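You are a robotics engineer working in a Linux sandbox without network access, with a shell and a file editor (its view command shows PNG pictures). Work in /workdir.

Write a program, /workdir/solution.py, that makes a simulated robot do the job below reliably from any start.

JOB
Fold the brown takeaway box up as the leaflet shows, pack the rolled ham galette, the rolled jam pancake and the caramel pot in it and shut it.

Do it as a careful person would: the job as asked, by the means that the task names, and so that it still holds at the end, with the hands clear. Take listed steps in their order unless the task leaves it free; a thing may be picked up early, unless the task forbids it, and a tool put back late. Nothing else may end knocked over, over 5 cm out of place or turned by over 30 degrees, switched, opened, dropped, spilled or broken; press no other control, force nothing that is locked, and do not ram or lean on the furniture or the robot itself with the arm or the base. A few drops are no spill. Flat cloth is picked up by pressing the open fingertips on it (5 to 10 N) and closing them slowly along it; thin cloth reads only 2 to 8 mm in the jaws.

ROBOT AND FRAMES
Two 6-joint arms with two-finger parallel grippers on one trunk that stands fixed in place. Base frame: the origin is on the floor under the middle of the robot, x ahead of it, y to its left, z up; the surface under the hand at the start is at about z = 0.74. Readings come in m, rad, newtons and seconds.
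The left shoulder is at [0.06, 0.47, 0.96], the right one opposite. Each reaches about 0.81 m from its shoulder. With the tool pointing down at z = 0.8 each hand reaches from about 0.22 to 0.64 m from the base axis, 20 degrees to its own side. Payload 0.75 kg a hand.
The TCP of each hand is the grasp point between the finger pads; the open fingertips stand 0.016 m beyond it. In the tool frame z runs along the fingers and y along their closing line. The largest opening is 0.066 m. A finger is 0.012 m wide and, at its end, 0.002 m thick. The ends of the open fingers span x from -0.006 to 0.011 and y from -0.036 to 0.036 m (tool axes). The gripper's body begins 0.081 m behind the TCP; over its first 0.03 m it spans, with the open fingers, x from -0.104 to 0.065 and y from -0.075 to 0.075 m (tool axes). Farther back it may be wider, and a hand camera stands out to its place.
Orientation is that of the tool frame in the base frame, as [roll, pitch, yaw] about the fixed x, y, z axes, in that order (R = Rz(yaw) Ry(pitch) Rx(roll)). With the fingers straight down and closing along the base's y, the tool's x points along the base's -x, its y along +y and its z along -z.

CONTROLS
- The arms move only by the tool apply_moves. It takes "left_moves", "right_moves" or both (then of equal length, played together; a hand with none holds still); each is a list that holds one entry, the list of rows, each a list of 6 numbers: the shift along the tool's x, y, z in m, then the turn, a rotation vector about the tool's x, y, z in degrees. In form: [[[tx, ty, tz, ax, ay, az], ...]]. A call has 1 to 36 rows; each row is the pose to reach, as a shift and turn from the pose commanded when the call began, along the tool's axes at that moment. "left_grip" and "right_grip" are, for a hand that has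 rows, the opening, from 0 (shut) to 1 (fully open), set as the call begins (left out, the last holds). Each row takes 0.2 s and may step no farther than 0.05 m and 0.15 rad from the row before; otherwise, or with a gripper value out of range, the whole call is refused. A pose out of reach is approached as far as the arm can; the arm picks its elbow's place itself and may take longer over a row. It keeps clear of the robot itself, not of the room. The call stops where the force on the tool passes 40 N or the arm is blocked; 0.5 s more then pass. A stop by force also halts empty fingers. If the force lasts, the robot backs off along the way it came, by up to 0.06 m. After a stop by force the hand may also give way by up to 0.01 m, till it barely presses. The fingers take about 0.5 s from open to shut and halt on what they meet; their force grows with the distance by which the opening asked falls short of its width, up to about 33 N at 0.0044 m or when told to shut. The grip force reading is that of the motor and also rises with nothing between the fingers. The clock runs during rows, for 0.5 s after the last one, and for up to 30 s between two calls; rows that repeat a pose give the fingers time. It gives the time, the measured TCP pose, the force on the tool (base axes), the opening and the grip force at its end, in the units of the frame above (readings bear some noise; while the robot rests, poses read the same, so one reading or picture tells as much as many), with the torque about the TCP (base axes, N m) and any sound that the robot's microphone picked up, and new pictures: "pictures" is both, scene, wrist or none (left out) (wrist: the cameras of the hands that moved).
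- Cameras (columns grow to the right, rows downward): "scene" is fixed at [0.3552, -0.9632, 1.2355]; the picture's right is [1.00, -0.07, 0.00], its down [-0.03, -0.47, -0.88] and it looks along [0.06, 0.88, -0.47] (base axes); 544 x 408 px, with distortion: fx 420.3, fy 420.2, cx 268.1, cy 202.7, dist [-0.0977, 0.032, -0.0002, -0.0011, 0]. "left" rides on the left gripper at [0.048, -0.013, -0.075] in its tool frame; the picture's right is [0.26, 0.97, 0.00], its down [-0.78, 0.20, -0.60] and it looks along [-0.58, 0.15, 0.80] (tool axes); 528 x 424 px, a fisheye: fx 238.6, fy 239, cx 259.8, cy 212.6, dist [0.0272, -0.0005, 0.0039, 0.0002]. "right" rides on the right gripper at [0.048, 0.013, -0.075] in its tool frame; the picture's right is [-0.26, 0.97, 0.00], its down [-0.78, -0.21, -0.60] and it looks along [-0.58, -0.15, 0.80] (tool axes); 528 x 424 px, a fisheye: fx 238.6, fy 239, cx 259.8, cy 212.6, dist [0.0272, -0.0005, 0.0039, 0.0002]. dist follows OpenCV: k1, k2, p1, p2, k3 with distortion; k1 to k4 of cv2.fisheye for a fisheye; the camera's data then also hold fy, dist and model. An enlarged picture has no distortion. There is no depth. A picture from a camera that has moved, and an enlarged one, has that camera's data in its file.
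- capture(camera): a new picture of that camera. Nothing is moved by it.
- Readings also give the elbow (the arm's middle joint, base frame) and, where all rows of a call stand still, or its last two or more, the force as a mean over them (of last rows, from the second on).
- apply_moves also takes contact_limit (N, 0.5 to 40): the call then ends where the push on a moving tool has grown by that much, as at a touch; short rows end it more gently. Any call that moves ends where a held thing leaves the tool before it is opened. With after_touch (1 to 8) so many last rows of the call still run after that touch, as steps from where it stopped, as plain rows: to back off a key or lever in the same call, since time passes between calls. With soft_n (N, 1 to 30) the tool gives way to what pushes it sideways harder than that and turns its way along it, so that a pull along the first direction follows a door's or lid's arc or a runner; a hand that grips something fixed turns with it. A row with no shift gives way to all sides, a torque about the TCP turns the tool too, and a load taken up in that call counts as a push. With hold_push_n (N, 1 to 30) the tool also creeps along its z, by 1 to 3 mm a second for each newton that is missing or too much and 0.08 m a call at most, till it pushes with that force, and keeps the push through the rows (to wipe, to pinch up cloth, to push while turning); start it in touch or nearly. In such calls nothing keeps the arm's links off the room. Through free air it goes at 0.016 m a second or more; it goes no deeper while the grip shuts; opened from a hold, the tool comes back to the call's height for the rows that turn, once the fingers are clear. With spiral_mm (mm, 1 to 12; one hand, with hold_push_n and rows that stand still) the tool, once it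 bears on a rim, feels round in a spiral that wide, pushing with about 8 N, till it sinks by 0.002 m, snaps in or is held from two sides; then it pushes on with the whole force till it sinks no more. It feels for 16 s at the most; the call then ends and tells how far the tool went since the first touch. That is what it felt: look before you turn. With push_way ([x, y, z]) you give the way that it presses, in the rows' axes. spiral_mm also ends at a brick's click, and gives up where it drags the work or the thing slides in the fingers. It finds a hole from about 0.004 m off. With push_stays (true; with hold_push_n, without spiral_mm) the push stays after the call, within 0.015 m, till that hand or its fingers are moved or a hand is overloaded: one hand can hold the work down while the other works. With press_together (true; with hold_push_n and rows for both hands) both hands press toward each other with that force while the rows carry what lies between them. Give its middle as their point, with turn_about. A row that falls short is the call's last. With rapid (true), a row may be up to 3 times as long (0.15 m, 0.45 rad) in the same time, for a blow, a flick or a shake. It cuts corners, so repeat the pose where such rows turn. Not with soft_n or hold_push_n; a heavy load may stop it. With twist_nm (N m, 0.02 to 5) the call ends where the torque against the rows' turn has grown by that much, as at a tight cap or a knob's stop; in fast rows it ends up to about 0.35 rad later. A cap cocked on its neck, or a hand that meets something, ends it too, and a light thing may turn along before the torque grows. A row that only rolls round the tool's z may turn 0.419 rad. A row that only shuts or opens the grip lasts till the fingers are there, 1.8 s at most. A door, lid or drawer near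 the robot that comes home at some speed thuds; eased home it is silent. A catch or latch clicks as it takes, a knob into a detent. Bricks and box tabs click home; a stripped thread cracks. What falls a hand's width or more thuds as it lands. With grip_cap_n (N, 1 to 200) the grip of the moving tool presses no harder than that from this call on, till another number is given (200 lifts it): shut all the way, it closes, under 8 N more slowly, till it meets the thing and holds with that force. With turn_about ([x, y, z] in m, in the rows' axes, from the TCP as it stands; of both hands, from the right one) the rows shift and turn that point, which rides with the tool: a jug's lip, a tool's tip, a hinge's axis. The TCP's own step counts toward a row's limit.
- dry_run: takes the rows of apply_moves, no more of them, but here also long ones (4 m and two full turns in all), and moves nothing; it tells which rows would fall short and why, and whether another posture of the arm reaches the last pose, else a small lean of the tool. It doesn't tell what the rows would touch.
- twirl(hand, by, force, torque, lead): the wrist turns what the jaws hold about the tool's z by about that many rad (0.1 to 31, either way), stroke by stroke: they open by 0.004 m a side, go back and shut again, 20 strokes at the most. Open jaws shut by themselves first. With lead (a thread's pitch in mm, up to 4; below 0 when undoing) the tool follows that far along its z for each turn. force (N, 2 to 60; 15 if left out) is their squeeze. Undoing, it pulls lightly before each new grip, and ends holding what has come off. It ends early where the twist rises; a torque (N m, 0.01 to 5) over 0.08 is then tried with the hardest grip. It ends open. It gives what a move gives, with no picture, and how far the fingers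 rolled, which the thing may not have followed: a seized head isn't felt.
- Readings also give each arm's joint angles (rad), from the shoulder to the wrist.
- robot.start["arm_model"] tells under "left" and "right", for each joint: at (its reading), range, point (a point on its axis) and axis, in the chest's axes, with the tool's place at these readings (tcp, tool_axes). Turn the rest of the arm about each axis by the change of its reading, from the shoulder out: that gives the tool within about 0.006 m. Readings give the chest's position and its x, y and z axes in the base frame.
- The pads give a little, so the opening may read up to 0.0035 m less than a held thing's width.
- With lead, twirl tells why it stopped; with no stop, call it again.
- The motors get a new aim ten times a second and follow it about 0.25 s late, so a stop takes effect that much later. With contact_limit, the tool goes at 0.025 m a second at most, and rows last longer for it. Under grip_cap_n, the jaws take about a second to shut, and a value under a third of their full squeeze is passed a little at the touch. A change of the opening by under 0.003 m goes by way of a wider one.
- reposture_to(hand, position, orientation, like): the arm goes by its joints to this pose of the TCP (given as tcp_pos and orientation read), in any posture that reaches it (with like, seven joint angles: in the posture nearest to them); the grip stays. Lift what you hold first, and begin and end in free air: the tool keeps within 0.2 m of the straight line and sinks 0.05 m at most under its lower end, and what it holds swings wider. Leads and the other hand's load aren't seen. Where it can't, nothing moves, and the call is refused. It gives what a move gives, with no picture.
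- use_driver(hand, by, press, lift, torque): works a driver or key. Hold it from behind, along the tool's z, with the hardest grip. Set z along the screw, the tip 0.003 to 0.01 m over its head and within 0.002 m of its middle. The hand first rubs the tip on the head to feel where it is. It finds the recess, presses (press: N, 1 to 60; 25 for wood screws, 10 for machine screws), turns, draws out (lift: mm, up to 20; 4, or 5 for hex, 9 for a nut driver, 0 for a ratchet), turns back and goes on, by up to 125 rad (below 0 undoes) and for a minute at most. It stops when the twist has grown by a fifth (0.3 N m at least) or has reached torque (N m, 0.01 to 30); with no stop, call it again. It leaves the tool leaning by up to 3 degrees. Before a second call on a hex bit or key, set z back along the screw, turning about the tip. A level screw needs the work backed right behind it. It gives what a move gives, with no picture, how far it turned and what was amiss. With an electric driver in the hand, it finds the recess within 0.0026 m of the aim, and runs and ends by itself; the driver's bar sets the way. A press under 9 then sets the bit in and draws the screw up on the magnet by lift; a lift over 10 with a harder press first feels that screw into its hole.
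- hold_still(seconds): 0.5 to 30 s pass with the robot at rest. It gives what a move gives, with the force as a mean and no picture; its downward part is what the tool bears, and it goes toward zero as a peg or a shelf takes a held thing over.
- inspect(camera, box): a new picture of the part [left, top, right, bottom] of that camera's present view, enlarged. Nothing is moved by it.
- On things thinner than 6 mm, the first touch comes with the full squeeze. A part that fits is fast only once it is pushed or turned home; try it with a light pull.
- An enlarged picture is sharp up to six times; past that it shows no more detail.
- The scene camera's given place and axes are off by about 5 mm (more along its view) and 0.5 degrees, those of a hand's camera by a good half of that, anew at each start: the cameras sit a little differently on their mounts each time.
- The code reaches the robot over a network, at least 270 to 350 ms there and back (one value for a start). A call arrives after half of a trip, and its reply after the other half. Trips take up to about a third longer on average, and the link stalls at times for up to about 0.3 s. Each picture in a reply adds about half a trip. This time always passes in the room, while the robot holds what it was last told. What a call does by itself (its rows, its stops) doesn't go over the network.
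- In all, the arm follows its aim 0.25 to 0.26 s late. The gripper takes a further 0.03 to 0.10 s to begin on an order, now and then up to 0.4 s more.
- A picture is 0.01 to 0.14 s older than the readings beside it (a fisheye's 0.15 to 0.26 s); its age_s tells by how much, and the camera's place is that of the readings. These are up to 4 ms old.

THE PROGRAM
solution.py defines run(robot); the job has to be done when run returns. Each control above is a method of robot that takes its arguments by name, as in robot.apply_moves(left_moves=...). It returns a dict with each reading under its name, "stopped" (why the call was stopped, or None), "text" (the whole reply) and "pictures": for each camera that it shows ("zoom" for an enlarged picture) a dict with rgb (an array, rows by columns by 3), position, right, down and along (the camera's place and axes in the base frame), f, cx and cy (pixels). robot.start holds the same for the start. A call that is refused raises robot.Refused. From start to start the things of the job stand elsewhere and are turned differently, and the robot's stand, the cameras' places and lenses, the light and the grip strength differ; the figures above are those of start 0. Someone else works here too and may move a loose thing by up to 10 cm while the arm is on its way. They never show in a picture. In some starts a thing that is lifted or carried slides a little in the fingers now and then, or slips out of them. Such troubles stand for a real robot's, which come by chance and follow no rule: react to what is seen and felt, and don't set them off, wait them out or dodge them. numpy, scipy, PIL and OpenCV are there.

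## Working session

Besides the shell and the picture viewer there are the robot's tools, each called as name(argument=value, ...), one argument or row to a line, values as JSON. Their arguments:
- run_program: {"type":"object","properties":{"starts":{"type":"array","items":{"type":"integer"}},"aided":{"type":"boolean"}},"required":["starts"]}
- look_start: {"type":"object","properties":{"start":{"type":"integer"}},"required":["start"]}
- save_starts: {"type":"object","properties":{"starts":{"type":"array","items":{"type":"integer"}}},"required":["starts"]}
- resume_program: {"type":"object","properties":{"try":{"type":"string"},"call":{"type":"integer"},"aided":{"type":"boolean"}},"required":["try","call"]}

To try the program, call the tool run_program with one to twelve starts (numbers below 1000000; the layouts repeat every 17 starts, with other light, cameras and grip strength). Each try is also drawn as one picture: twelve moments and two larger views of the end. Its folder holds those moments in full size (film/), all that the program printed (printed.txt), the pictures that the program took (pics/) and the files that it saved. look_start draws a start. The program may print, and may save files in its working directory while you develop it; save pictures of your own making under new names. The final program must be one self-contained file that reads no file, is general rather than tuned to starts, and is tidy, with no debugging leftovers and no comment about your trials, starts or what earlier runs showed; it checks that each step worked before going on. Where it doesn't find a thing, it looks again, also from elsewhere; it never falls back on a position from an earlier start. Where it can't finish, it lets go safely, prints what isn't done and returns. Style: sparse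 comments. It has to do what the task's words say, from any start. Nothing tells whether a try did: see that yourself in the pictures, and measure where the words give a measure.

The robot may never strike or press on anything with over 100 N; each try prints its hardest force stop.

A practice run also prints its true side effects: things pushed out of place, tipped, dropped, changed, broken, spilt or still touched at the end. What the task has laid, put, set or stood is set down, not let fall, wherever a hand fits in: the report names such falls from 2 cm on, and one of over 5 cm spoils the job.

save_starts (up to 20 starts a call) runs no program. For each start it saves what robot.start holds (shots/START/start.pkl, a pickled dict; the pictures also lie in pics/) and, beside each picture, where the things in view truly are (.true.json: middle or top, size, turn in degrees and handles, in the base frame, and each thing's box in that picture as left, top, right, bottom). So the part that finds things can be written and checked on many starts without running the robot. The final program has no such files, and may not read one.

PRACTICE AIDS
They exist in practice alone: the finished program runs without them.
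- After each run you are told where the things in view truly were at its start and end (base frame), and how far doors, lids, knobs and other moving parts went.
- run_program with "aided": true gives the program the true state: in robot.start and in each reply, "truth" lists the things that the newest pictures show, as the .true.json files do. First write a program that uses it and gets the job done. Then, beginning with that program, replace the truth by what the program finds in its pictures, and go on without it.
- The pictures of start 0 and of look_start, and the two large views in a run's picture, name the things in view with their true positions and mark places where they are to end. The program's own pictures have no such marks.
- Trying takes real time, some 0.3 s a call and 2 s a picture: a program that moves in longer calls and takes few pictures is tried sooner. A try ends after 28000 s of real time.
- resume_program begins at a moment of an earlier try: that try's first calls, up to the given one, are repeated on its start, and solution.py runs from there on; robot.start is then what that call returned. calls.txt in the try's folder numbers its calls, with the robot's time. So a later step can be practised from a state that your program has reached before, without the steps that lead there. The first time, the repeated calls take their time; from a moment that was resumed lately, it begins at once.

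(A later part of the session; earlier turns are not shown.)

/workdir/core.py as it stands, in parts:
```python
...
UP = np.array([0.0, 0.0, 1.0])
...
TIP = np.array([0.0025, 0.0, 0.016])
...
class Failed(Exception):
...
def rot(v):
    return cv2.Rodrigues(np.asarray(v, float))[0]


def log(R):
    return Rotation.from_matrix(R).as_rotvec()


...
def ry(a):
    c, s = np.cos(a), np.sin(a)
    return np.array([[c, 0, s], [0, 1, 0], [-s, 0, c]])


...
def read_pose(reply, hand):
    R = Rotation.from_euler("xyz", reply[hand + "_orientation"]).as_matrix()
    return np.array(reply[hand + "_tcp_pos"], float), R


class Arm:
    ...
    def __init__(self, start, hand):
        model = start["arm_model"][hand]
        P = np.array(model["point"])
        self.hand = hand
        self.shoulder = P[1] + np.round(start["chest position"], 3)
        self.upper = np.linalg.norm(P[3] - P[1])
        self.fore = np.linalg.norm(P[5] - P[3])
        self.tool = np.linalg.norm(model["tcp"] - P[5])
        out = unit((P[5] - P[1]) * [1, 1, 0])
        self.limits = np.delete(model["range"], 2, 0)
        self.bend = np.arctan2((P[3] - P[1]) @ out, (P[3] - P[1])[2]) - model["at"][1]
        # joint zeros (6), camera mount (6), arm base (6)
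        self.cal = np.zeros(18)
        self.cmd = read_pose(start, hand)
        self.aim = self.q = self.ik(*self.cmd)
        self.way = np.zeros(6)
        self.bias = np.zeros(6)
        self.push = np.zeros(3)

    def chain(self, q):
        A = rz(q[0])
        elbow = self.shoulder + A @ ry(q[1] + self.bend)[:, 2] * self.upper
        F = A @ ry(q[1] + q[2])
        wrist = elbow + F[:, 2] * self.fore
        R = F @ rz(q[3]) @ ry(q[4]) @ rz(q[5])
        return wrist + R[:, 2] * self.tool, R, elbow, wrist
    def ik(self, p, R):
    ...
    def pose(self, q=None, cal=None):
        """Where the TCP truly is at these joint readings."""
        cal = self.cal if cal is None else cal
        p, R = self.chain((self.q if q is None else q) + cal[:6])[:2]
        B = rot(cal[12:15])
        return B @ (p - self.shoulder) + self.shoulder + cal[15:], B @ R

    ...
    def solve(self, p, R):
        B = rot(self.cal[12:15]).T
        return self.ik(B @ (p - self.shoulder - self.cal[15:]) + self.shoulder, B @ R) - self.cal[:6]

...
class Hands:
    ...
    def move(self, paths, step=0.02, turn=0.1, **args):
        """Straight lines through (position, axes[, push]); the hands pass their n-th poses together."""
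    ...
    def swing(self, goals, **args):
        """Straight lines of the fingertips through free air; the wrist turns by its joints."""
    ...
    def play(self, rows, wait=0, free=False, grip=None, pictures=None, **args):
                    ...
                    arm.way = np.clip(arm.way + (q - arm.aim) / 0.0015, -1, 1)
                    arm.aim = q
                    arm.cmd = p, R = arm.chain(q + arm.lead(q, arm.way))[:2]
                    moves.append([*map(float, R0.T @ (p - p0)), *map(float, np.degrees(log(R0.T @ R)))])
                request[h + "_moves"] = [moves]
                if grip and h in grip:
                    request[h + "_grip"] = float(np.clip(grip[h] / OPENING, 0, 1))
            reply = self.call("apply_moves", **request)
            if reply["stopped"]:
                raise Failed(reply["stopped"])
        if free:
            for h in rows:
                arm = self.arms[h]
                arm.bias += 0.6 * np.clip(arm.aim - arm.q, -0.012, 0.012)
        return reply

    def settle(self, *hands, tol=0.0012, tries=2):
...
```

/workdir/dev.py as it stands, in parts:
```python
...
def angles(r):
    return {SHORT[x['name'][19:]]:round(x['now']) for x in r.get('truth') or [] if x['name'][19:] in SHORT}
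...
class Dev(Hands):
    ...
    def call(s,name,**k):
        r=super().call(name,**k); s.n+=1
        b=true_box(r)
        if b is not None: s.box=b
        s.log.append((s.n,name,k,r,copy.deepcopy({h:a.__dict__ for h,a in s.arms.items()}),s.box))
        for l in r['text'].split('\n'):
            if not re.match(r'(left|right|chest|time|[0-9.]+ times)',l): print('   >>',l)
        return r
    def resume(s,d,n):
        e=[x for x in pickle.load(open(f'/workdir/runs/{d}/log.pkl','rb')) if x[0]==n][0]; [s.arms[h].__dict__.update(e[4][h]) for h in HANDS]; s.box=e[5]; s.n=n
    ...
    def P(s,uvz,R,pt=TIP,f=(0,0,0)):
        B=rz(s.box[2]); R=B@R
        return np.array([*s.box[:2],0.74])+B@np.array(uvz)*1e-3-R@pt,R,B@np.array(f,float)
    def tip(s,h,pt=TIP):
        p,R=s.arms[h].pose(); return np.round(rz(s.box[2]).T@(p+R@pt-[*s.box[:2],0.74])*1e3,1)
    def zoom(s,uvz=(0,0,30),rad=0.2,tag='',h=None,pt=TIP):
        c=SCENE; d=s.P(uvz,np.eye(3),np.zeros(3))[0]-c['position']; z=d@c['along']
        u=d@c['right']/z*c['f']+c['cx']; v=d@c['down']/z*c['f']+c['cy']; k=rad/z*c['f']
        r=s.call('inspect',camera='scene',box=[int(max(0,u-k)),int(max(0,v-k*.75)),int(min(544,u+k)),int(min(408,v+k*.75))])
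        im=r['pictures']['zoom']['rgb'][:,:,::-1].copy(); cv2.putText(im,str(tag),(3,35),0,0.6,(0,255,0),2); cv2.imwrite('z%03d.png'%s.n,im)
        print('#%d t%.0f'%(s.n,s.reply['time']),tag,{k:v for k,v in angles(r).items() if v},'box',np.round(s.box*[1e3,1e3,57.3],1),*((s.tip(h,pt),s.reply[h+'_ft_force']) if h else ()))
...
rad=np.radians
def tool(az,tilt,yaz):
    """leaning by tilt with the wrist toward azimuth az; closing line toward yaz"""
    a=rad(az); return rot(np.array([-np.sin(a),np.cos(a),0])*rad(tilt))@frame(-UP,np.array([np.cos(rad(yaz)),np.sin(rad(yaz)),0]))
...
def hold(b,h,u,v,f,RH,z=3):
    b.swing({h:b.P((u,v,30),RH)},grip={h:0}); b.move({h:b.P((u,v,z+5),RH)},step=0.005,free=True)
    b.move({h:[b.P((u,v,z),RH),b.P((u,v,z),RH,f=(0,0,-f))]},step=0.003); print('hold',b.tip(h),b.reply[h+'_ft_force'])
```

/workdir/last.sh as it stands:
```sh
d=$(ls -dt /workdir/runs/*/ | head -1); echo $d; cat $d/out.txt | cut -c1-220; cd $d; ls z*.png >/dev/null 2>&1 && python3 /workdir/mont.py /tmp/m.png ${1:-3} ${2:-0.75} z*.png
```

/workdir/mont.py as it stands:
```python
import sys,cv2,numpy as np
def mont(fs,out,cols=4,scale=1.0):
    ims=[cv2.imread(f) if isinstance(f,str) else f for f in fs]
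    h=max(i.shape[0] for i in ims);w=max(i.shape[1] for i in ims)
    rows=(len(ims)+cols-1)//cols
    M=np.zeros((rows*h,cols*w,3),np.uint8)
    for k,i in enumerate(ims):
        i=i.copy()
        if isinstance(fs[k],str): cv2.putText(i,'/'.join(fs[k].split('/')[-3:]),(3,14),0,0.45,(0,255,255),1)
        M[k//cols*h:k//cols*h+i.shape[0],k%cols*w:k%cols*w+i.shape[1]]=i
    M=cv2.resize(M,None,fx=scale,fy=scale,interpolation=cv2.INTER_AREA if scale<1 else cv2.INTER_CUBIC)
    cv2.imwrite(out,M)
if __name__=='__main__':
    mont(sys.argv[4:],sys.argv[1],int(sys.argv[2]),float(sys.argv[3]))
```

View /tmp/m.png

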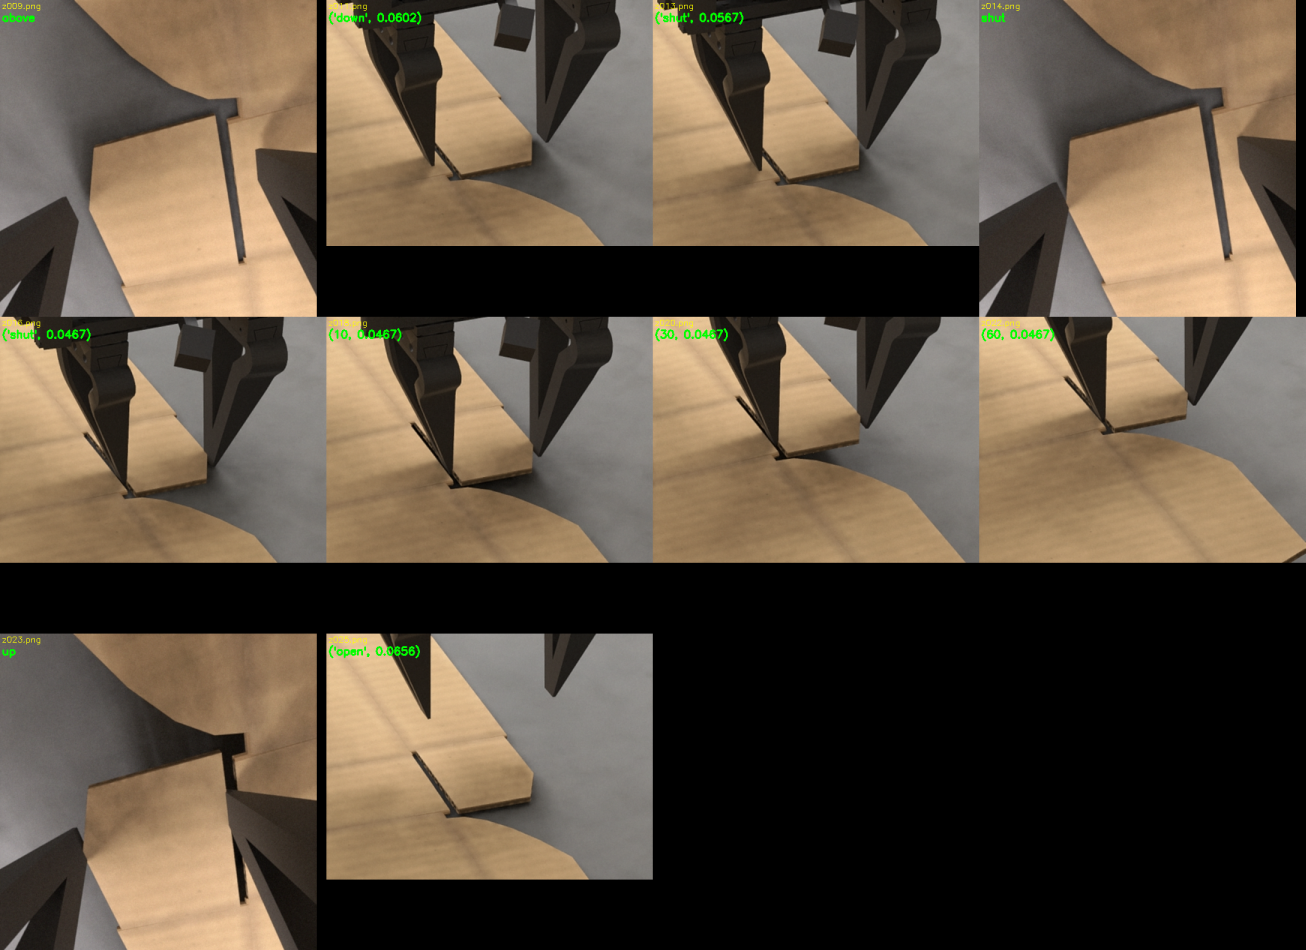

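```bash
cd /workdir
cat > exp.py <<'E'
START=12
def rotate_about(p,axis,c,a): return c+rot(np.array(axis,float)*rad(a))@(np.array(p,float)-c)
def go(b):
    b.resume('009_start12',6)
    hold(b,'left',20,-30,15,tool(110,45,20))
    h='right'; s=1; v=-118
    def st(t): b.zoom((s*100,v+30,20),0.12,tag=(t,b.reply['right_gripper_width']),h=h)
    R=tool(0,0,180)
    b.swing({h:b.P((s*120,v,25),R)},grip={h:0.060})
    b.move({h:b.P((s*120,v,8),R)},step=0.005,free=True); b.settle(h)
    b.move({h:[b.P((s*120,v,3),R),b.P((s*120,v,0),R,f=(0,0,-4))]},step=0.002)
    b.move({h:b.P((s*120,v,0),R,f=(0,0,-4))},grip={h:0},grip_cap_n=25,wait=4); st('shut')
    a0=0; c=np.array([94,0,1.5])
    for a1 in(10,20,30,40):
        b.move({h:[b.P(rotate_about((121,v,0),(0,-1,0),c,a),ry(-rad(a))@R) for a in np.linspace(a0,a1,4)]},step=0.004); st(a1); a0=a1
    b.move({h:b.arms[h].pose(b.arms[h].aim)},grip={h:0.066},wait=3); st('open')
    p,R=b.arms[h].pose(); b.move({h:(p-0.06*R[:,2],R)}); st('away')
    b.call('hold_still',seconds=10); st('later')
E
cat core.py dev.py exp.py > solution.py
```

```text
(no output)
```

resume_program(
  try="009_start12",
  call=6,
  aided=true,
)

```text
start 12: the program ran to its end; ended at 49 s after 19 calls; force stops 1, the hardest at 40 N; side effects: none; picture: runs/016_start12/film.png
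truly, at the start (base frame, m): brown takeaway box middle [0.4, -0.122, 0.741], turned 179.0 degrees; rolled ham galette middle [0.539, 0.119, 0.752], turned 26.0 degrees; brown takeaway box inside top [0.4, -0.124, 0.743], turned 179.0 degrees; rolled jam pancake middle [0.425, 0.163, 0.752], turned -98.0 degrees; caramel pot middle [0.336, 0.225, 0.749], turned 149.0 degrees; brown takeaway box inner wall middle [0.402, 0.048, 0.741], turned to -0.0 degrees (shut 90.0, open 0.0); brown takeaway box wall top middle [0.402, 0.019, 0.741], turned to -0.0 degrees (shut 90.0, open 0.0); brown takeaway box front wall middle [0.401, -0.011, 0.741], turned to -0.0 degrees (shut 90.0, open 0.0); brown takeaway box right front ear middle [0.281, -0.01, 0.741], turned to -0.0 degrees (shut 90.0, open 0.0); brown takeaway box right side middle [0.279, -0.12, 0.741], turned to 0.0 degrees (shut 90.0, open 0.0); brown takeaway box left front ear middle [0.522, -0.014, 0.741], turned to -0.0 degrees (shut 90.0, open 0.0); brown takeaway box right back ear middle [0.278, -0.23, 0.741], turned to 0.0 degrees (shut 90.0, open 0.0); brown takeaway box back wall middle [0.398, -0.233, 0.741], turned to -0.0 degrees (shut 90.0, open 0.0); brown takeaway box right lid wing middle [0.287, -0.34, 0.741], turned to 0.0 degrees (shut 90.0, open 0.0); brown takeaway box left side middle [0.52, -0.124, 0.741], turned to 0.0 degrees (shut 90.0, open 0.0); brown takeaway box lid middle [0.397, -0.338, 0.741], turned to 0.0 degrees (shut 90.0, open 0.0)
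truly, at the end (base frame, m): brown takeaway box middle [0.371, -0.114, 0.741], turned 178.0 degrees; rolled ham galette middle [0.539, 0.119, 0.752], turned 26.0 degrees; brown takeaway box inside top [0.371, -0.115, 0.743], turned 178.0 degrees; rolled jam pancake middle [0.425, 0.163, 0.752], turned -98.0 degrees; caramel pot middle [0.336, 0.225, 0.749], turned 149.0 degrees; brown takeaway box left back ear middle [0.488, -0.227, 0.742], turned to 0.1 degrees (shut 90.0, open 0.0); brown takeaway box back wall middle [0.367, -0.224, 0.742], turned to 0.0 degrees (shut 90.0, open 0.0); brown takeaway box left lid wing middle [0.474, -0.337, 0.742], turned to 0.2 degrees (shut 90.0, open 0.0); brown takeaway box lid middle [0.364, -0.33, 0.742], turned to -0.0 degrees (shut 90.0, open 0.0); brown takeaway box left side middle [0.491, -0.117, 0.742], turned to 0.1 degrees (shut 90.0, open 0.0); brown takeaway box right side middle [0.25, -0.11, 0.742], turned to 0.1 degrees (shut 90.0, open 0.0); brown takeaway box front wall middle [0.374, -0.003, 0.742], turned to 0.0 degrees (shut 90.0, open 0.0); brown takeaway box right back ear middle [0.247, -0.22, 0.742], turned to 0.2 degrees (shut 90.0, open 0.0); brown takeaway box wall top middle [0.375, 0.027, 0.742], turned to -0.0 degrees (shut 90.0, open 0.0); brown takeaway box left front ear middle [0.495, -0.007, 0.742], turned to 0.1 degrees (shut 90.0, open 0.0); brown takeaway box right front ear middle [0.254, 0.0, 0.742], turned to 0.0 degrees (shut 90.0, open 0.0)
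truly, parts that move: brown takeaway box inner wall turns from 90 (shut) to 0 (open) degrees: -0 at the start, -0 to -0 on the way, -0 at the end; brown takeaway box wall top turns from 90 (shut) to 0 (open) degrees: -0 at the start, -0 to -0 on the way, -0 at the end; brown takeaway box front wall turns from 90 (shut) to 0 (open) degrees: -0 at the start, -0 to -0 on the way, 0 at the end; brown takeaway box right front ear turns from 90 (shut) to 0 (open) degrees: -0 at the start, -0 to -0 on the way, 0 at the end; brown takeaway box right side turns from 90 (shut) to 0 (open) degrees: 0 at the start, 0 to 0.1 on the way, 0.1 at the end; brown takeaway box left front ear turns from 90 (shut) to 0 (open) degrees: -0 at the start, -0 to 0.1 on the way, 0.1 at the end; brown takeaway box right back ear turns from 90 (shut) to 0 (open) degrees: 0 at the start, 0 to 0.2 on the way, 0.2 at the end; brown takeaway box back wall turns from 90 (shut) to 0 (open) degrees: -0 at the start, -0 to 0.1 on the way, 0 at the end
```

```bash
cd /workdir && sh last.sh 4 0.6
```

```text
/workdir/runs/016_start12/
hold [ 22.7 -31.1   6.3] [0.7, -0.7, 19.2]
#14 t35 ('shut', 0.0) {} box [ 371.  -114.    -1.3] [ 117.8 -117.4    2.4] [-3.7, -2.4, 15.4]
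#16 t37 (10, 0.0) {} box [ 371.  -114.    -1.3] [ 121.2 -116.2    5.9] [11.4, 7.9, -6.6]
#18 t39 (20, 0.0) {} box [ 371.  -114.    -1.3] [ 120.8 -116.2   10.7] [9.9, 6.9, -6.9]
#20 t41 (30, 0.0) {} box [ 371.  -114.    -1.3] [ 119.6 -116.1   15.4] [8.0, 6.6, -6.7]
#22 t44 (40, 0.0) {} box [ 371.  -114.    -1.3] [ 116. -117.   19.] [0.6, 0.9, 3.3]
#24 t46 ('open', 0.0648) {} box [ 371.  -113.8   -1.5] [ 122.5 -118.    24.3] [4.4, 2.2, 6.4]
   >> stops so far: 1, the hardest at 40 N
   >> stopped in row 4 (right hand): the force on the tool passed its limit at 40 N (the readings are from after the stop) (hand on the other arm); the commanded pose is now the measured one
Traceback (most recent call last):
  File "solution.py", line 263, in run
    try: go(b)
         ~~^^^
  File "solution.py", line 297, in go
    p,R=b.arms[h].pose(); b.move({h:(p-0.06*R[:,2],R)}); st('away')
                          ~~~~~~^^^^^^^^^^^^^^^^^^^^^^^
  File "solution.py", line 163, in move
    return self.play(rows, **args)
           ~~~~~~~~~^^^^^^^^^^^^^^
  File "solution.py", line 203, in play
    raise Failed(reply["stopped"])
<run_path>.Failed: stopped in row 4 (right hand): the force on the tool passed its limit at 40 N (the readings are from after the stop) (hand on the other arm); the commanded pose is now the measured one
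```

View /tmp/m.png

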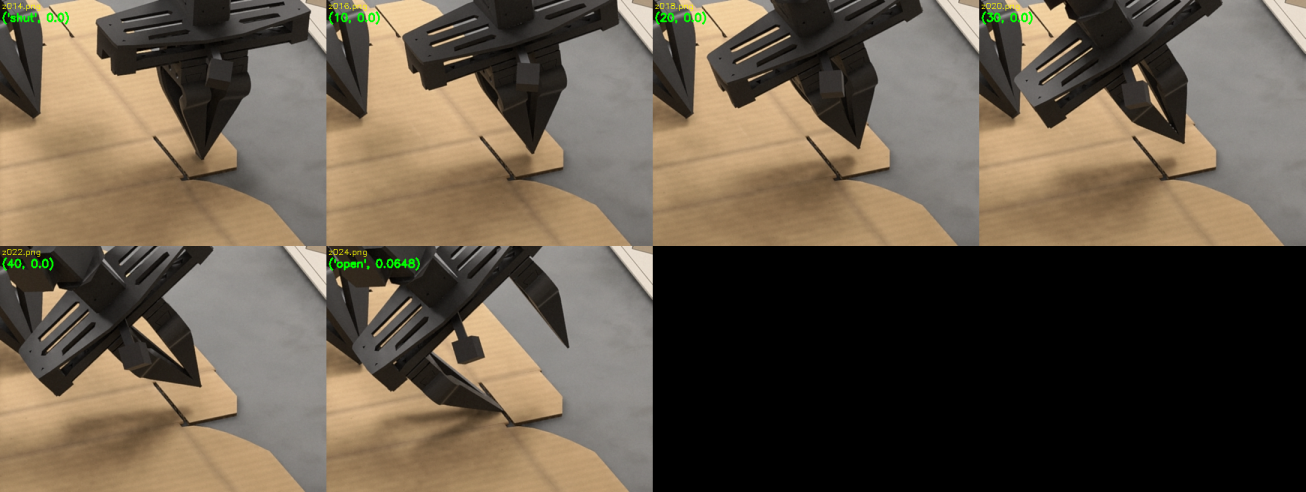

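```bash
cd /workdir && cat >> dev.py <<'E'
def rotate_about(p,axis,c,a): c=np.array(c,float); return c+rot(np.array(axis,float)*rad(a))@(np.array(p,float)-c)
def earpinch(b,h,s,R,v=-118,cap=25):
    b.swing({h:b.P((s*120,v,25),R)},grip={h:0.058})
    b.move({h:b.P((s*120,v,8),R)},step=0.005,free=True); b.settle(h)
    b.move({h:[b.P((s*120,v,3),R),b.P((s*120,v,0),R,f=(0,0,-4)),b.P((s*128,v,0),R,f=(0,0,-4))]},step=0.001); print('slid',b.tip(h))
    b.move({h:b.P((s*121,v,0),R,f=(0,0,-4))},grip={h:0},grip_cap_n=cap,wait=4,step=0.002); print('shut',b.tip(h),b.reply[h+'_gripper_width'])
E
cat > exp.py <<'E'
START=12
def go(b):
    b.resume('009_start12',6)
    hold(b,'left',10,-20,15,tool(110,45,20))
    h='right'; s=1; v=-118
    def st(t): b.zoom((s*100,v+30,20),0.12,tag=(t,b.reply['right_gripper_width']),h=h)
    R=tool(0,0,180)
    earpinch(b,h,s,R); st('shut')
    a0=0
    for a1 in(15,30,45,60,75,90):
        b.move({h:[b.P(rotate_about((121,v,0),(-1,0,0),(0,-80.7,1.5),a),R) for a in np.linspace(a0,a1,4)]},step=0.004); st(a1); a0=a1
    b.move({h:b.arms[h].pose(b.arms[h].aim)},grip={h:0.066},wait=3); st('open')
    p,R=b.arms[h].pose(); b.move({h:(p+0.06*UP,R)}); st('away')
    b.call('hold_still',seconds=10); st('later')
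E
cat core.py dev.py exp.py > solution.py
```

```text
(no output)
```

resume_program(
  try="009_start12",
  call=6,
  aided=true,
)

```text
start 12: the program ran to its end; ended at 48 s after 17 calls; force stops 0; side effects: crepe box is still touched; picture: runs/017_start12/film.png
truly, at the start (base frame, m): brown takeaway box middle [0.4, -0.122, 0.741], turned 179.0 degrees; rolled ham galette middle [0.539, 0.119, 0.752], turned 26.0 degrees; brown takeaway box inside top [0.4, -0.124, 0.743], turned 179.0 degrees; rolled jam pancake middle [0.425, 0.163, 0.752], turned -98.0 degrees; caramel pot middle [0.336, 0.225, 0.749], turned 149.0 degrees; brown takeaway box inner wall middle [0.402, 0.048, 0.741], turned to -0.0 degrees (shut 90.0, open 0.0); brown takeaway box wall top middle [0.402, 0.019, 0.741], turned to -0.0 degrees (shut 90.0, open 0.0); brown takeaway box front wall middle [0.401, -0.011, 0.741], turned to -0.0 degrees (shut 90.0, open 0.0); brown takeaway box right front ear middle [0.281, -0.01, 0.741], turned to -0.0 degrees (shut 90.0, open 0.0); brown takeaway box right side middle [0.279, -0.12, 0.741], turned to 0.0 degrees (shut 90.0, open 0.0); brown takeaway box left front ear middle [0.522, -0.014, 0.741], turned to -0.0 degrees (shut 90.0, open 0.0); brown takeaway box right back ear middle [0.278, -0.23, 0.741], turned to 0.0 degrees (shut 90.0, open 0.0); brown takeaway box back wall middle [0.398, -0.233, 0.741], turned to -0.0 degrees (shut 90.0, open 0.0); brown takeaway box right lid wing middle [0.287, -0.34, 0.741], turned to 0.0 degrees (shut 90.0, open 0.0); brown takeaway box left side middle [0.52, -0.124, 0.741], turned to 0.0 degrees (shut 90.0, open 0.0); brown takeaway box lid middle [0.397, -0.338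, 0.741], turned to 0.0 degrees (shut 90.0, open 0.0)
truly, at the end (base frame, m): brown takeaway box middle [0.371, -0.113, 0.741], turned 179.0 degrees; rolled ham galette middle [0.539, 0.119, 0.752], turned 26.0 degrees; brown takeaway box inside top [0.371, -0.115, 0.743], turned 179.0 degrees; caramel pot middle [0.336, 0.225, 0.749], turned 149.0 degrees; brown takeaway box left back ear middle [0.49, -0.223, 0.752], turned to 21.3 degrees (shut 90.0, open 0.0); brown takeaway box back wall middle [0.369, -0.224, 0.742], turned to 0.0 degrees (shut 90.0, open 0.0); brown takeaway box left side middle [0.492, -0.115, 0.742], turned to 0.1 degrees (shut 90.0, open 0.0); brown takeaway box front wall middle [0.374, -0.002, 0.742], turned to 0.0 degrees (shut 90.0, open 0.0); brown takeaway box right side middle [0.251, -0.111, 0.742], turned to 0.1 degrees (shut 90.0, open 0.0); brown takeaway box left lid wing middle [0.477, -0.335, 0.742], turned to 0.1 degrees (shut 90.0, open 0.0); brown takeaway box wall top middle [0.374, 0.028, 0.742], turned to -0.0 degrees (shut 90.0, open 0.0); brown takeaway box right back ear middle [0.249, -0.221, 0.742], turned to 0.2 degrees (shut 90.0, open 0.0); brown takeaway box left front ear middle [0.494, -0.005, 0.742], turned to 0.1 degrees (shut 90.0, open 0.0); brown takeaway box right front ear middle [0.253, -0.001, 0.742], turned to 0.0 degrees (shut 90.0, open 0.0); brown takeaway box lid middle [0.367, -0.329, 0.742], turned to -0.1 degrees (shut 90.0, open 0.0); brown takeaway box inner wall middle [0.375, 0.057, 0.742], turned to -0.0 degrees (shut 90.0, open 0.0)
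truly, parts that move: brown takeaway box inner wall turns from 90 (shut) to 0 (open) degrees: -0 at the start, -0 to -0 on the way, -0 at the end; brown takeaway box wall top turns from 90 (shut) to 0 (open) degrees: -0 at the start, -0 to -0 on the way, -0 at the end; brown takeaway box front wall turns from 90 (shut) to 0 (open) degrees: -0 at the start, -0 to -0 on the way, 0 at the end; brown takeaway box right front ear turns from 90 (shut) to 0 (open) degrees: -0 at the start, -0 to -0 on the way, 0 at the end; brown takeaway box right side turns from 90 (shut) to 0 (open) degrees: 0 at the start, 0 to 0.1 on the way, 0.1 at the end; brown takeaway box left front ear turns from 90 (shut) to 0 (open) degrees: -0 at the start, -0 to 0.1 on the way, 0.1 at the end; brown takeaway box right back ear turns from 90 (shut) to 0 (open) degrees: 0 at the start, 0 to 0.2 on the way, 0.2 at the end; brown takeaway box back wall turns from 90 (shut) to 0 (open) degrees: -0 at the start, -0 to -0 on the way, 0 at the end
```

```bash
cd /workdir && sh last.sh 4 0.6
```

```text
/workdir/runs/017_start12/
hold [ 12.3 -21.9   6.1] [-3.6, 4.1, 19.6]
slid [ 119.3 -118.5    1.6]
shut [ 122.9 -117.3    0.5] 0.0464
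#14 t36 ('shut', 0.0464) {} box [ 371.  -113.2   -1.5] [ 122.9 -117.3    0.5] [14.9, 7.9, -0.8]
#16 t38 (15, 0.0464) {'EBp': 12, 'Sp': 1} box [ 371.  -113.2   -1.5] [ 122.6 -116.5    9. ] [3.1, 1.5, -10.4]
#18 t41 (30, 0.0464) {'EBp': 24, 'Sp': 2} box [ 371.  -113.2   -1.5] [ 122.1 -114.1   17.7] [2.8, 1.7, -11.5]
#20 t43 (45, 0.0464) {'EBp': 35, 'Sp': 3} box [ 371.  -113.2   -1.5] [ 121.4 -110.6   24.7] [1.2, 1.1, -10.6]
#22 t45 (60, 0.0464) {'EBp': 47, 'Sp': 3} box [ 371.  -113.2   -1.5] [ 121.4 -104.4   31.9] [-5.5, -4.0, -6.5]
   >> stopped in row 4 (right hand): the held thing left the tool; the commanded pose is now the measured one
Traceback (most recent call last):
  File "solution.py", line 263, in run
    try: go(b)
         ~~^^^
  File "solution.py", line 297, in go
    b.move({h:[b.P(rotate_about((121,v,0),(-1,0,0),(0,-80.7,1.5),a),R) for a in np.linspace(a0,a1,4)]},step=0.004); st(a1); a0=a1
    ~~~~~~^^^^^^^^^^^^^^^^^^^^^^^^^^^^^^^^^^^^^^^^^^^^^^^^^^^^^^^^^^^^^^^^^^^^^^^^^^^^^^^^^^^^^^^^^^^^^^^^^^^^^^^^
  File "solution.py", line 163, in move
    return self.play(rows, **args)
           ~~~~~~~~~^^^^^^^^^^^^^^
  File "solution.py", line 203, in play
    raise Failed(reply["stopped"])
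<run_path>.Failed: stopped in row 4 (right hand): the held thing left the tool; the commanded pose is now the measured one
```

View /tmp/m.png

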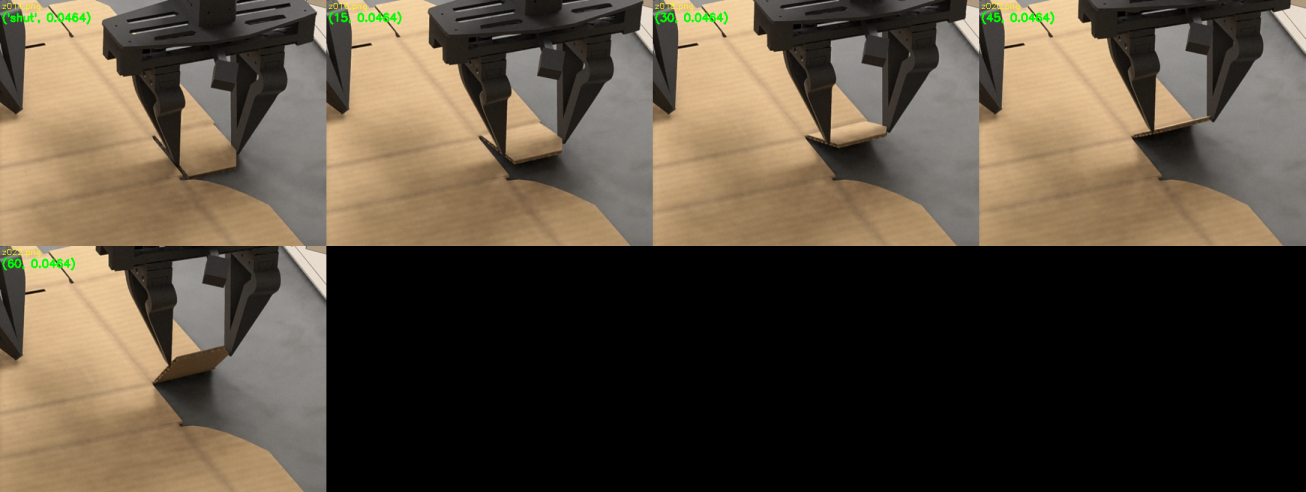

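```bash
cd /workdir && tail -3 runs/017_start12/calls.txt | cut -c1-200; python3 - <<'E'
import re
s=open('core.py').read()
s=s.replace('''            if reply["stopped"]:
                raise Failed(reply["stopped"])
''','''            if reply["stopped"]:
                for h in rows:
                    self.arms[h].resync(reply)
                raise Failed(reply["stopped"])
''')
s=s.replace('''        self.cmd = read_pose(start, hand)
        self.aim = self.q = self.ik(*self.cmd)
        self.way = np.zeros(6)
        self.bias = np.zeros(6)
        self.push = np.zeros(3)
''','''        self.bias = np.zeros(6)
        self.resync(start)

    def resync(self, reply):
        self.cmd = read_pose(reply, self.hand)
        self.aim = self.q = self.ik(*self.cmd)
        self.way = np.zeros(6)
        self.push = np.zeros(3)
''')
open('core.py','w').write(s)
E
cat > exp.py <<'E'
START=12
def go(b):
    b.resume('017_start12',23)
    h='right'; b.arms[h].resync(b.robot.start); F=TIP+[0,0.033,0]
    def st(t): b.zoom((100,-90,20),0.12,tag=(t,b.reply['right_gripper_width']),h=h,pt=F)
    st('start')
    R=tool(-90,45,-90); print(b.arms[h].solve(*b.P((121,-150,10),R,F)[:2]))
    p,R0=b.arms[h].pose(); b.move({h:(p+[0,-0.05,0.04],R0)},grip={h:0.066},grip_cap_n=200)
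    b.swing({h:b.P((121,-160,30),R,F)}); st('later')
    c=(0,-80.7,1.5); a0=8
    for a1 in(70,100,130,160):
        def PP(a,r=52): return b.P(rotate_about((121,-80.7-r,0),(-1,0,0),c,a),tool(-90,np.interp(a,[0,60,130],[45,35,5]),-90),F)
        b.move({h:[PP(a0,70),PP(a0)]},step=0.005)
        b.move({h:[PP(a) for a in np.linspace(a0,a1,8)]},step=0.005); st(a1)
        b.move({h:[PP(a) for a in np.linspace(a1,a1-60,8)]},step=0.008); st('off'); a0=a1-60
        b.call('hold_still',seconds=10); st('later')
E
cat core.py dev.py exp.py > solution.py
```

```text
21 45.0 s apply_moves
22 45.4 s inspect
23 47.6 s apply_moves
```

resume_program(
  try="017_start12",
  call=23,
  aided=true,
)

```text
start 12: the program ran to its end; ended at 86 s after 13 calls; force stops 0; side effects: crepe box is still touched; crepe box left back ear is still touched; picture: runs/018_start12/film.png
truly, at the start (base frame, m): brown takeaway box middle [0.4, -0.122, 0.741], turned 179.0 degrees; rolled ham galette middle [0.539, 0.119, 0.752], turned 26.0 degrees; brown takeaway box inside top [0.4, -0.124, 0.743], turned 179.0 degrees; rolled jam pancake middle [0.425, 0.163, 0.752], turned -98.0 degrees; caramel pot middle [0.336, 0.225, 0.749], turned 149.0 degrees; brown takeaway box inner wall middle [0.402, 0.048, 0.741], turned to -0.0 degrees (shut 90.0, open 0.0); brown takeaway box wall top middle [0.402, 0.019, 0.741], turned to -0.0 degrees (shut 90.0, open 0.0); brown takeaway box front wall middle [0.401, -0.011, 0.741], turned to -0.0 degrees (shut 90.0, open 0.0); brown takeaway box right front ear middle [0.281, -0.01, 0.741], turned to -0.0 degrees (shut 90.0, open 0.0); brown takeaway box right side middle [0.279, -0.12, 0.741], turned to 0.0 degrees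 (shut 90.0, open 0.0); brown takeaway box left front ear middle [0.522, -0.014, 0.741], turned to -0.0 degrees (shut 90.0, open 0.0); brown takeaway box right back ear middle [0.278, -0.23, 0.741], turned to 0.0 degrees (shut 90.0, open 0.0); brown takeaway box back wall middle [0.398, -0.233, 0.741], turned to -0.0 degrees (shut 90.0, open 0.0); brown takeaway box right lid wing middle [0.287, -0.34, 0.741], turned to 0.0 degrees (shut 90.0, open 0.0); brown takeaway box left side middle [0.52, -0.124, 0.741], turned to 0.0 degrees (shut 90.0, open 0.0); brown takeaway box lid middle [0.397, -0.338, 0.741], turned to 0.0 degrees (shut 90.0, open 0.0)
truly, at the end (base frame, m): brown takeaway box middle [0.371, -0.105, 0.741], turned -178.0 degrees; rolled ham galette middle [0.539, 0.119, 0.752], turned 26.0 degrees; brown takeaway box inside top [0.371, -0.107, 0.743], turned -178.0 degrees; rolled jam pancake middle [0.425, 0.163, 0.752], turned -98.0 degrees; caramel pot middle [0.336, 0.225, 0.749], turned 149.0 degrees; brown takeaway box left back ear middle [0.494, -0.211, 0.748], turned to 13.0 degrees (shut 90.0, open 0.0); brown takeaway box back wall middle [0.374, -0.216, 0.741], turned to 0.0 degrees (shut 90.0, open 0.0); brown takeaway box left lid wing middle [0.487, -0.322, 0.742], turned to 0.1 degrees (shut 90.0, open 0.0); brown takeaway box left side middle [0.491, -0.102, 0.742], turned to 0.3 degrees (shut 90.0, open 0.0); brown takeaway box right side middle [0.25, -0.109, 0.742], turned to 0.1 degrees (shut 90.0, open 0.0); brown takeaway box front wall middle [0.367, 0.005, 0.742], turned to 0.0 degrees (shut 90.0, open 0.0); brown takeaway box lid middle [0.377, -0.322, 0.741], turned to -0.0 degrees (shut 90.0, open 0.0); brown takeaway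 box right back ear middle [0.253, -0.219, 0.742], turned to 0.1 degrees (shut 90.0, open 0.0); brown takeaway box wall top middle [0.367, 0.035, 0.742], turned to -0.0 degrees (shut 90.0, open 0.0); brown takeaway box left front ear middle [0.488, 0.008, 0.742], turned to 0.1 degrees (shut 90.0, open 0.0); brown takeaway box right front ear middle [0.247, 0.001, 0.742], turned to 0.0 degrees (shut 90.0, open 0.0)
truly, parts that move: brown takeaway box inner wall turns from 90 (shut) to 0 (open) degrees: -0 at the start, -0 to -0 on the way, -0 at the end; brown takeaway box wall top turns from 90 (shut) to 0 (open) degrees: -0 at the start, -0 to -0 on the way, -0 at the end; brown takeaway box front wall turns from 90 (shut) to 0 (open) degrees: -0 at the start, -0 to -0 on the way, 0 at the end; brown takeaway box right front ear turns from 90 (shut) to 0 (open) degrees: -0 at the start, -0 to -0 on the way, 0 at the end; brown takeaway box right side turns from 90 (shut) to 0 (open) degrees: 0 at the start, 0 to 0.1 on the way, 0.1 at the end; brown takeaway box left front ear turns from 90 (shut) to 0 (open) degrees: -0 at the start, -0 to 0.1 on the way, 0.1 at the end; brown takeaway box right back ear turns from 90 (shut) to 0 (open) degrees: 0 at the start, 0 to 0.2 on the way, 0.1 at the end; brown takeaway box back wall turns from 90 (shut) to 0 (open) degrees: -0 at the start, -0 to -0 on the way, 0 at the end
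```

```bash
cd /workdir && sh last.sh 5 0.5
```

```text
/workdir/runs/018_start12/
#24 t48 ('start', 0.0178) {'EBp': 21} box [ 371.2 -113.    -1.1] [ 87.  -92.   37.2] [2.6, 2.6, -0.4]
[0.1869 0.6904 1.743  1.0682 0.9043 2.4731]
#28 t61 ('later', 0.0659) {'EBp': 21} box [ 371.2 -113.    -1.1] [ 122.3 -160.5   32.3] [10.4, 0.9, -5.8]
#31 t68 (70, 0.0659) {'EBp': 24} box [ 370.8 -105.6    1.6] [ 116.6 -117.    48.7] [-1.7, -1.2, -4.1]
#33 t72 ('off', 0.0659) {'EBp': 4} box [ 370.8 -105.6    1.6] [ 120.2 -132.1    8.7] [2.2, 1.0, 3.2]
#35 t83 ('later', 0.0659) {'EBp': 2} box [ 370.8 -105.6    1.6] [ 118.2 -132.4    6.5] [-1.3, 0.4, 2.3]
Traceback (most recent call last):
  File "solution.py", line 268, in run
    try: go(b)
         ~~^^^
  File "solution.py", line 305, in go
    b.move({h:[PP(a) for a in np.linspace(a0,a1,8)]},step=0.005); st(a1)
    ~~~~~~^^^^^^^^^^^^^^^^^^^^^^^^^^^^^^^^^^^^^^^^^^^^^^^^^^^^^^
  File "solution.py", line 166, in move
    return self.play(rows, **args)
           ~~~~~~~~~^^^^^^^^^^^^^^
  File "solution.py", line 187, in play
    raise Failed(f"the {h} arm does not reach {min((q for q, _ in r), key=self.arms[h].room).round(2)}")
<run_path>.Failed: the right arm does not reach [ 0.44  0.65  1.51  0.59  0.88 -3.18]
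```

View /tmp/m.png

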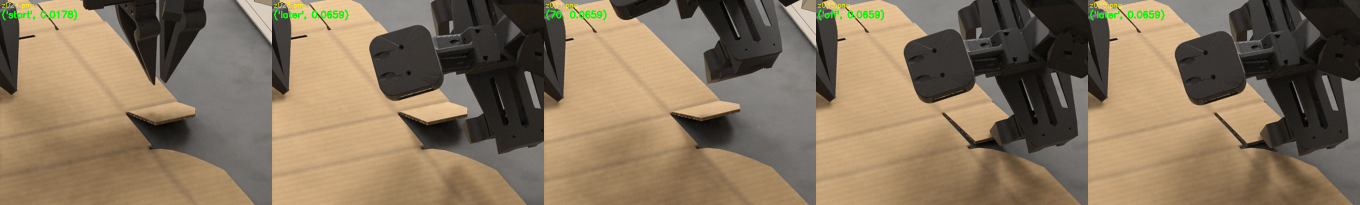

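```bash
cd /workdir && cat > exp.py <<'E'
START=12
def go(b):
    b.resume('017_start12',23)
    h='right'; b.arms[h].resync(b.robot.start)
    def st(t): b.zoom((100,-90,20),0.12,tag=(t,b.reply['right_gripper_width']),h=h)
    p,R=b.arms[h].pose(); b.move({h:(p+[0,0,0.01],R)},grip={h:0.066},grip_cap_n=200)
    R=tool(0,0,180); G=TIP-[0,0,0.010]
    c=(0,-80.7,1.5); a0=21
    def PP(a,r=38): return b.P(rotate_about((121,-80.7-r,1.5),(-1,0,0),c,a),R,G)
    for a1,t in((70,0.5),(70,15),(100,0.5),(130,0.5),(155,0.5)):
        b.move({h:PP(a0)},step=0.005,free=True)
        b.move({h:PP(a0)},grip={h:0},wait=3)
        b.move({h:[PP(a) for a in np.linspace(a0,a1,8)]},step=0.005); b.call('hold_still',seconds=t); st(a1)
        b.move({h:PP(a1)},grip={h:0.066},wait=3); st('off'); a0=angles(b.log[-1][3])['EBp']
        b.call('hold_still',seconds=10); st('later')
E
cat core.py dev.py exp.py > solution.py
```

```text
(no output)
```

resume_program(
  try="017_start12",
  call=23,
  aided=true,
)

```text
start 12: the program ran to its end; ended at 168 s after 42 calls; force stops 0; side effects: crepe box lid is still touched; crepe box left back ear is still touched; picture: runs/019_start12/film.png
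truly, at the start (base frame, m): brown takeaway box middle [0.4, -0.122, 0.741], turned 179.0 degrees; rolled ham galette middle [0.539, 0.119, 0.752], turned 26.0 degrees; brown takeaway box inside top [0.4, -0.124, 0.743], turned 179.0 degrees; rolled jam pancake middle [0.425, 0.163, 0.752], turned -98.0 degrees; caramel pot middle [0.336, 0.225, 0.749], turned 149.0 degrees; brown takeaway box inner wall middle [0.402, 0.048, 0.741], turned to -0.0 degrees (shut 90.0, open 0.0); brown takeaway box wall top middle [0.402, 0.019, 0.741], turned to -0.0 degrees (shut 90.0, open 0.0); brown takeaway box front wall middle [0.401, -0.011, 0.741], turned to -0.0 degrees (shut 90.0, open 0.0); brown takeaway box right front ear middle [0.281, -0.01, 0.741], turned to -0.0 degrees (shut 90.0, open 0.0); brown takeaway box right side middle [0.279, -0.12, 0.741], turned to 0.0 degrees (shut 90.0, open 0.0); brown takeaway box left front ear middle [0.522, -0.014, 0.741], turned to -0.0 degrees (shut 90.0, open 0.0); brown takeaway box right back ear middle [0.278, -0.23, 0.741], turned to 0.0 degrees (shut 90.0, open 0.0); brown takeaway box back wall middle [0.398, -0.233, 0.741], turned to -0.0 degrees (shut 90.0, open 0.0); brown takeaway box right lid wing middle [0.287, -0.34, 0.741], turned to 0.0 degrees (shut 90.0, open 0.0); brown takeaway box left side middle [0.52, -0.124, 0.741], turned to 0.0 degrees (shut 90.0, open 0.0); brown takeaway box lid middle [0.397, -0.338, 0.741], turned to 0.0 degrees (shut 90.0, open 0.0)
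truly, at the end (base frame, m): brown takeaway box middle [0.366, 0.025, 0.741], turned -176.0 degrees; rolled ham galette middle [0.539, 0.174, 0.752], turned -21.0 degrees; rolled jam pancake middle [0.428, 0.29, 0.752], turned -93.0 degrees; brown takeaway box left back ear middle [0.492, -0.071, 0.761], turned to 39.8 degrees (shut 90.0, open 0.0); brown takeaway box back wall middle [0.373, -0.086, 0.741], turned to 0.0 degrees (shut 90.0, open 0.0); brown takeaway box lid middle [0.379, -0.191, 0.741], turned to 0.0 degrees (shut 90.0, open 0.0); brown takeaway box left side middle [0.486, 0.032, 0.742], turned to 0.8 degrees (shut 90.0, open 0.0); brown takeaway box left lid wing middle [0.489, -0.188, 0.742], turned to 0.1 degrees (shut 90.0, open 0.0); brown takeaway box right back ear middle [0.252, -0.093, 0.742], turned to 0.1 degrees (shut 90.0, open 0.0); brown takeaway box right lid wing middle [0.27, -0.201, 0.742], turned to 1.1 degrees (shut 90.0, open 0.0); brown takeaway box lid flap middle [0.386, -0.292, 0.742], turned to 0.0 degrees (shut 90.0, open 0.0); brown takeaway box right side middle [0.245, 0.017, 0.742], turned to 1.2 degrees (shut 90.0, open 0.0); brown takeaway box left front ear middle [0.479, 0.142, 0.742], turned to -0.1 degrees (shut 90.0, open 0.0); brown takeaway box front wall middle [0.359, 0.135, 0.742], turned to 0.1 degrees (shut 90.0, open 0.0); brown takeaway box wall top middle [0.357, 0.165, 0.742], turned to 0.0 degrees (shut 90.0, open 0.0); box leaflet middle [0.729, -0.251, 0.873], turned -98.0 degrees
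truly, parts that move: brown takeaway box inner wall turns from 90 (shut) to 0 (open) degrees: -0 at the start, -0 to -0 on the way, -0 at the end; brown takeaway box wall top turns from 90 (shut) to 0 (open) degrees: -0 at the start, -0 to -0 on the way, 0 at the end; brown takeaway box front wall turns from 90 (shut) to 0 (open) degrees: -0 at the start, -0 to 0.2 on the way, 0.1 at the end; brown takeaway box right front ear turns from 90 (shut) to 0 (open) degrees: -0 at the start, -0 to 0.2 on the way, 0.2 at the end; brown takeaway box right side turns from 90 (shut) to 0 (open) degrees: 0 at the start, 0 to 1.4 on the way, 1.2 at the end; brown takeaway box left front ear turns from 90 (shut) to 0 (open) degrees: -0 at the start, -0.1 to 0.3 on the way, -0.1 at the end; brown takeaway box right back ear turns from 90 (shut) to 0 (open) degrees: 0 at the start, 0 to 0.2 on the way, 0.1 at the end; brown takeaway box back wall turns from 90 (shut) to 0 (open) degrees: -0 at the start, -0.4 to 0.3 on the way, 0 at the end
```

```bash
cd /workdir && sh last.sh 6 0.4
```

```text
/workdir/runs/019_start12/
#29 t58 (70, 0.0462) {'EBp': 46, 'Sp': -1, 'Sn': 1} box [ 368. -104.    0.] [ 122.4 -110.3   23.5] [-10.1, -7.1, -1.3]
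#31 t60 ('off', 0.0659) {'EBp': 22, 'Sn': 1} box [ 368.  -103.8   -0.2] [120.9 -94.2  27.2] [-6.9, -3.7, 2.5]
#33 t71 ('later', 0.0659) {'EBp': 22, 'Sn': 1} box [ 368.  -103.8   -0.2] [121.4 -93.9  26.8] [-3.1, -1.6, 1.4]
#38 t94 (70, 0.0462) {'EBp': 44, 'Sp': -1, 'Sn': 1} box [365.  -93.4   0.5] [ 122.6 -109.3   23.8] [-3.9, -3.7, -1.4]
#40 t96 ('off', 0.0659) {'EBp': 22, 'Sn': 1} box [365.  -93.4   0.5] [120.7 -95.8  27.2] [-11.2, -7.6, 2.2]
#42 t108 ('later', 0.0659) {'EBp': 22, 'Sn': 1} box [365.  -93.4   0.5] [121.3 -94.8  27.1] [-5.5, -3.9, 1.8]
#47 t117 (100, 0.0462) {'EBp': 54, 'Sp': -1, 'Sn': 1, 'Wn': 1} box [361.  -69.    1.3] [ 122.  -105.7   25.7] [-11.4, -10.1, 0.8]
#49 t120 ('off', 0.0659) {'EBp': 27, 'Sn': 1, 'Wn': 1} box [361.8 -66.    1.1] [119.9 -77.6  29.6] [-10.3, -9.0, 2.2]
#51 t131 ('later', 0.0659) {'EBp': 27, 'Sn': 1, 'Wn': 1} box [361.8 -66.    1.1] [120.1 -76.8  29.2] [-5.4, -3.1, 2.4]
#56 t141 (130, 0.0462) {'EBp': 43, 'Wn': 1, 'Sn': 1} box [356.  -18.8   2.1] [ 122.6 -108.3   19.9] [-12.5, -11.6, 1.4]
#58 t144 ('off', 0.0659) {'EBp': 27, 'Sn': 1, 'Wn': 1} box [356.  -18.8   2.1] [133.2 -74.9  18.8] [-14.6, -18.9, 1.3]
#60 t155 ('later', 0.0659) {'EBp': 27, 'Sn': 1, 'Wn': 1} box [356.  -18.8   2.1] [133.7 -74.4  18.2] [-6.3, -12.1, 1.8]
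#65 t167 (155, 0.0462) {'EBp': 40, 'Sp': 1, 'Wn': 1, 'Sn': 1} box [366.   24.6   3.4] [ 122.9 -110.8   17.4] [-14.4, -20.8, 15.3]
Traceback (most recent call last):
  File "solution.py", line 268, in run
    try: go(b)
         ~~^^^
  File "solution.py", line 305, in go
    b.move({h:PP(a1)},grip={h:0.066},wait=3); st('off'); a0=angles(b.log[-1][3])['EBp']
    ~~~~~~^^^^^^^^^^^^^^^^^^^^^^^^^^^^^^^^^^
  File "solution.py", line 166, in move
    return self.play(rows, **args)
           ~~~~~~~~~^^^^^^^^^^^^^^
  File "solution.py", line 187, in play
    raise Failed(f"the {h} arm does not reach {min((q for q, _ in r), key=self.arms[h].room).round(2)}")
<run_path>.Failed: the right arm does not reach [ 0.82  1.37  0.2  -0.03  1.59 -0.87]
```

```bash
cd /workdir && python3 - <<'E'
s=open('core.py').read()
s=s.replace('''                for h in rows:
                    self.arms[h].resync(reply)
''','''                for arm in self.arms.values():
                    arm.resync(reply)
''')
open('core.py','w').write(s)
s=open('exp.py').read()
s=s.replace("    R=tool(0,0,180); G","    b.arms['left'].resync(b.robot.start); print(b.reply['left_ft_force']); hold(b,'left',50,0,22,tool(120,50,30))\n    R=tool(0,0,180); G")
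s=s.replace("((70,0.5),(70,15),(100,0.5),(130,0.5),(155,0.5))","((70,0.5),(100,0.5),(100,15),(130,0.5),(160,0.5))")
s=s.replace("        b.call('hold_still',seconds=10); st('later')\n","    b.call('hold_still',seconds=20); st('later')\n")
open('exp.py','w').write(s)
E
cat core.py dev.py exp.py > solution.py
```

```text
(no output)
```

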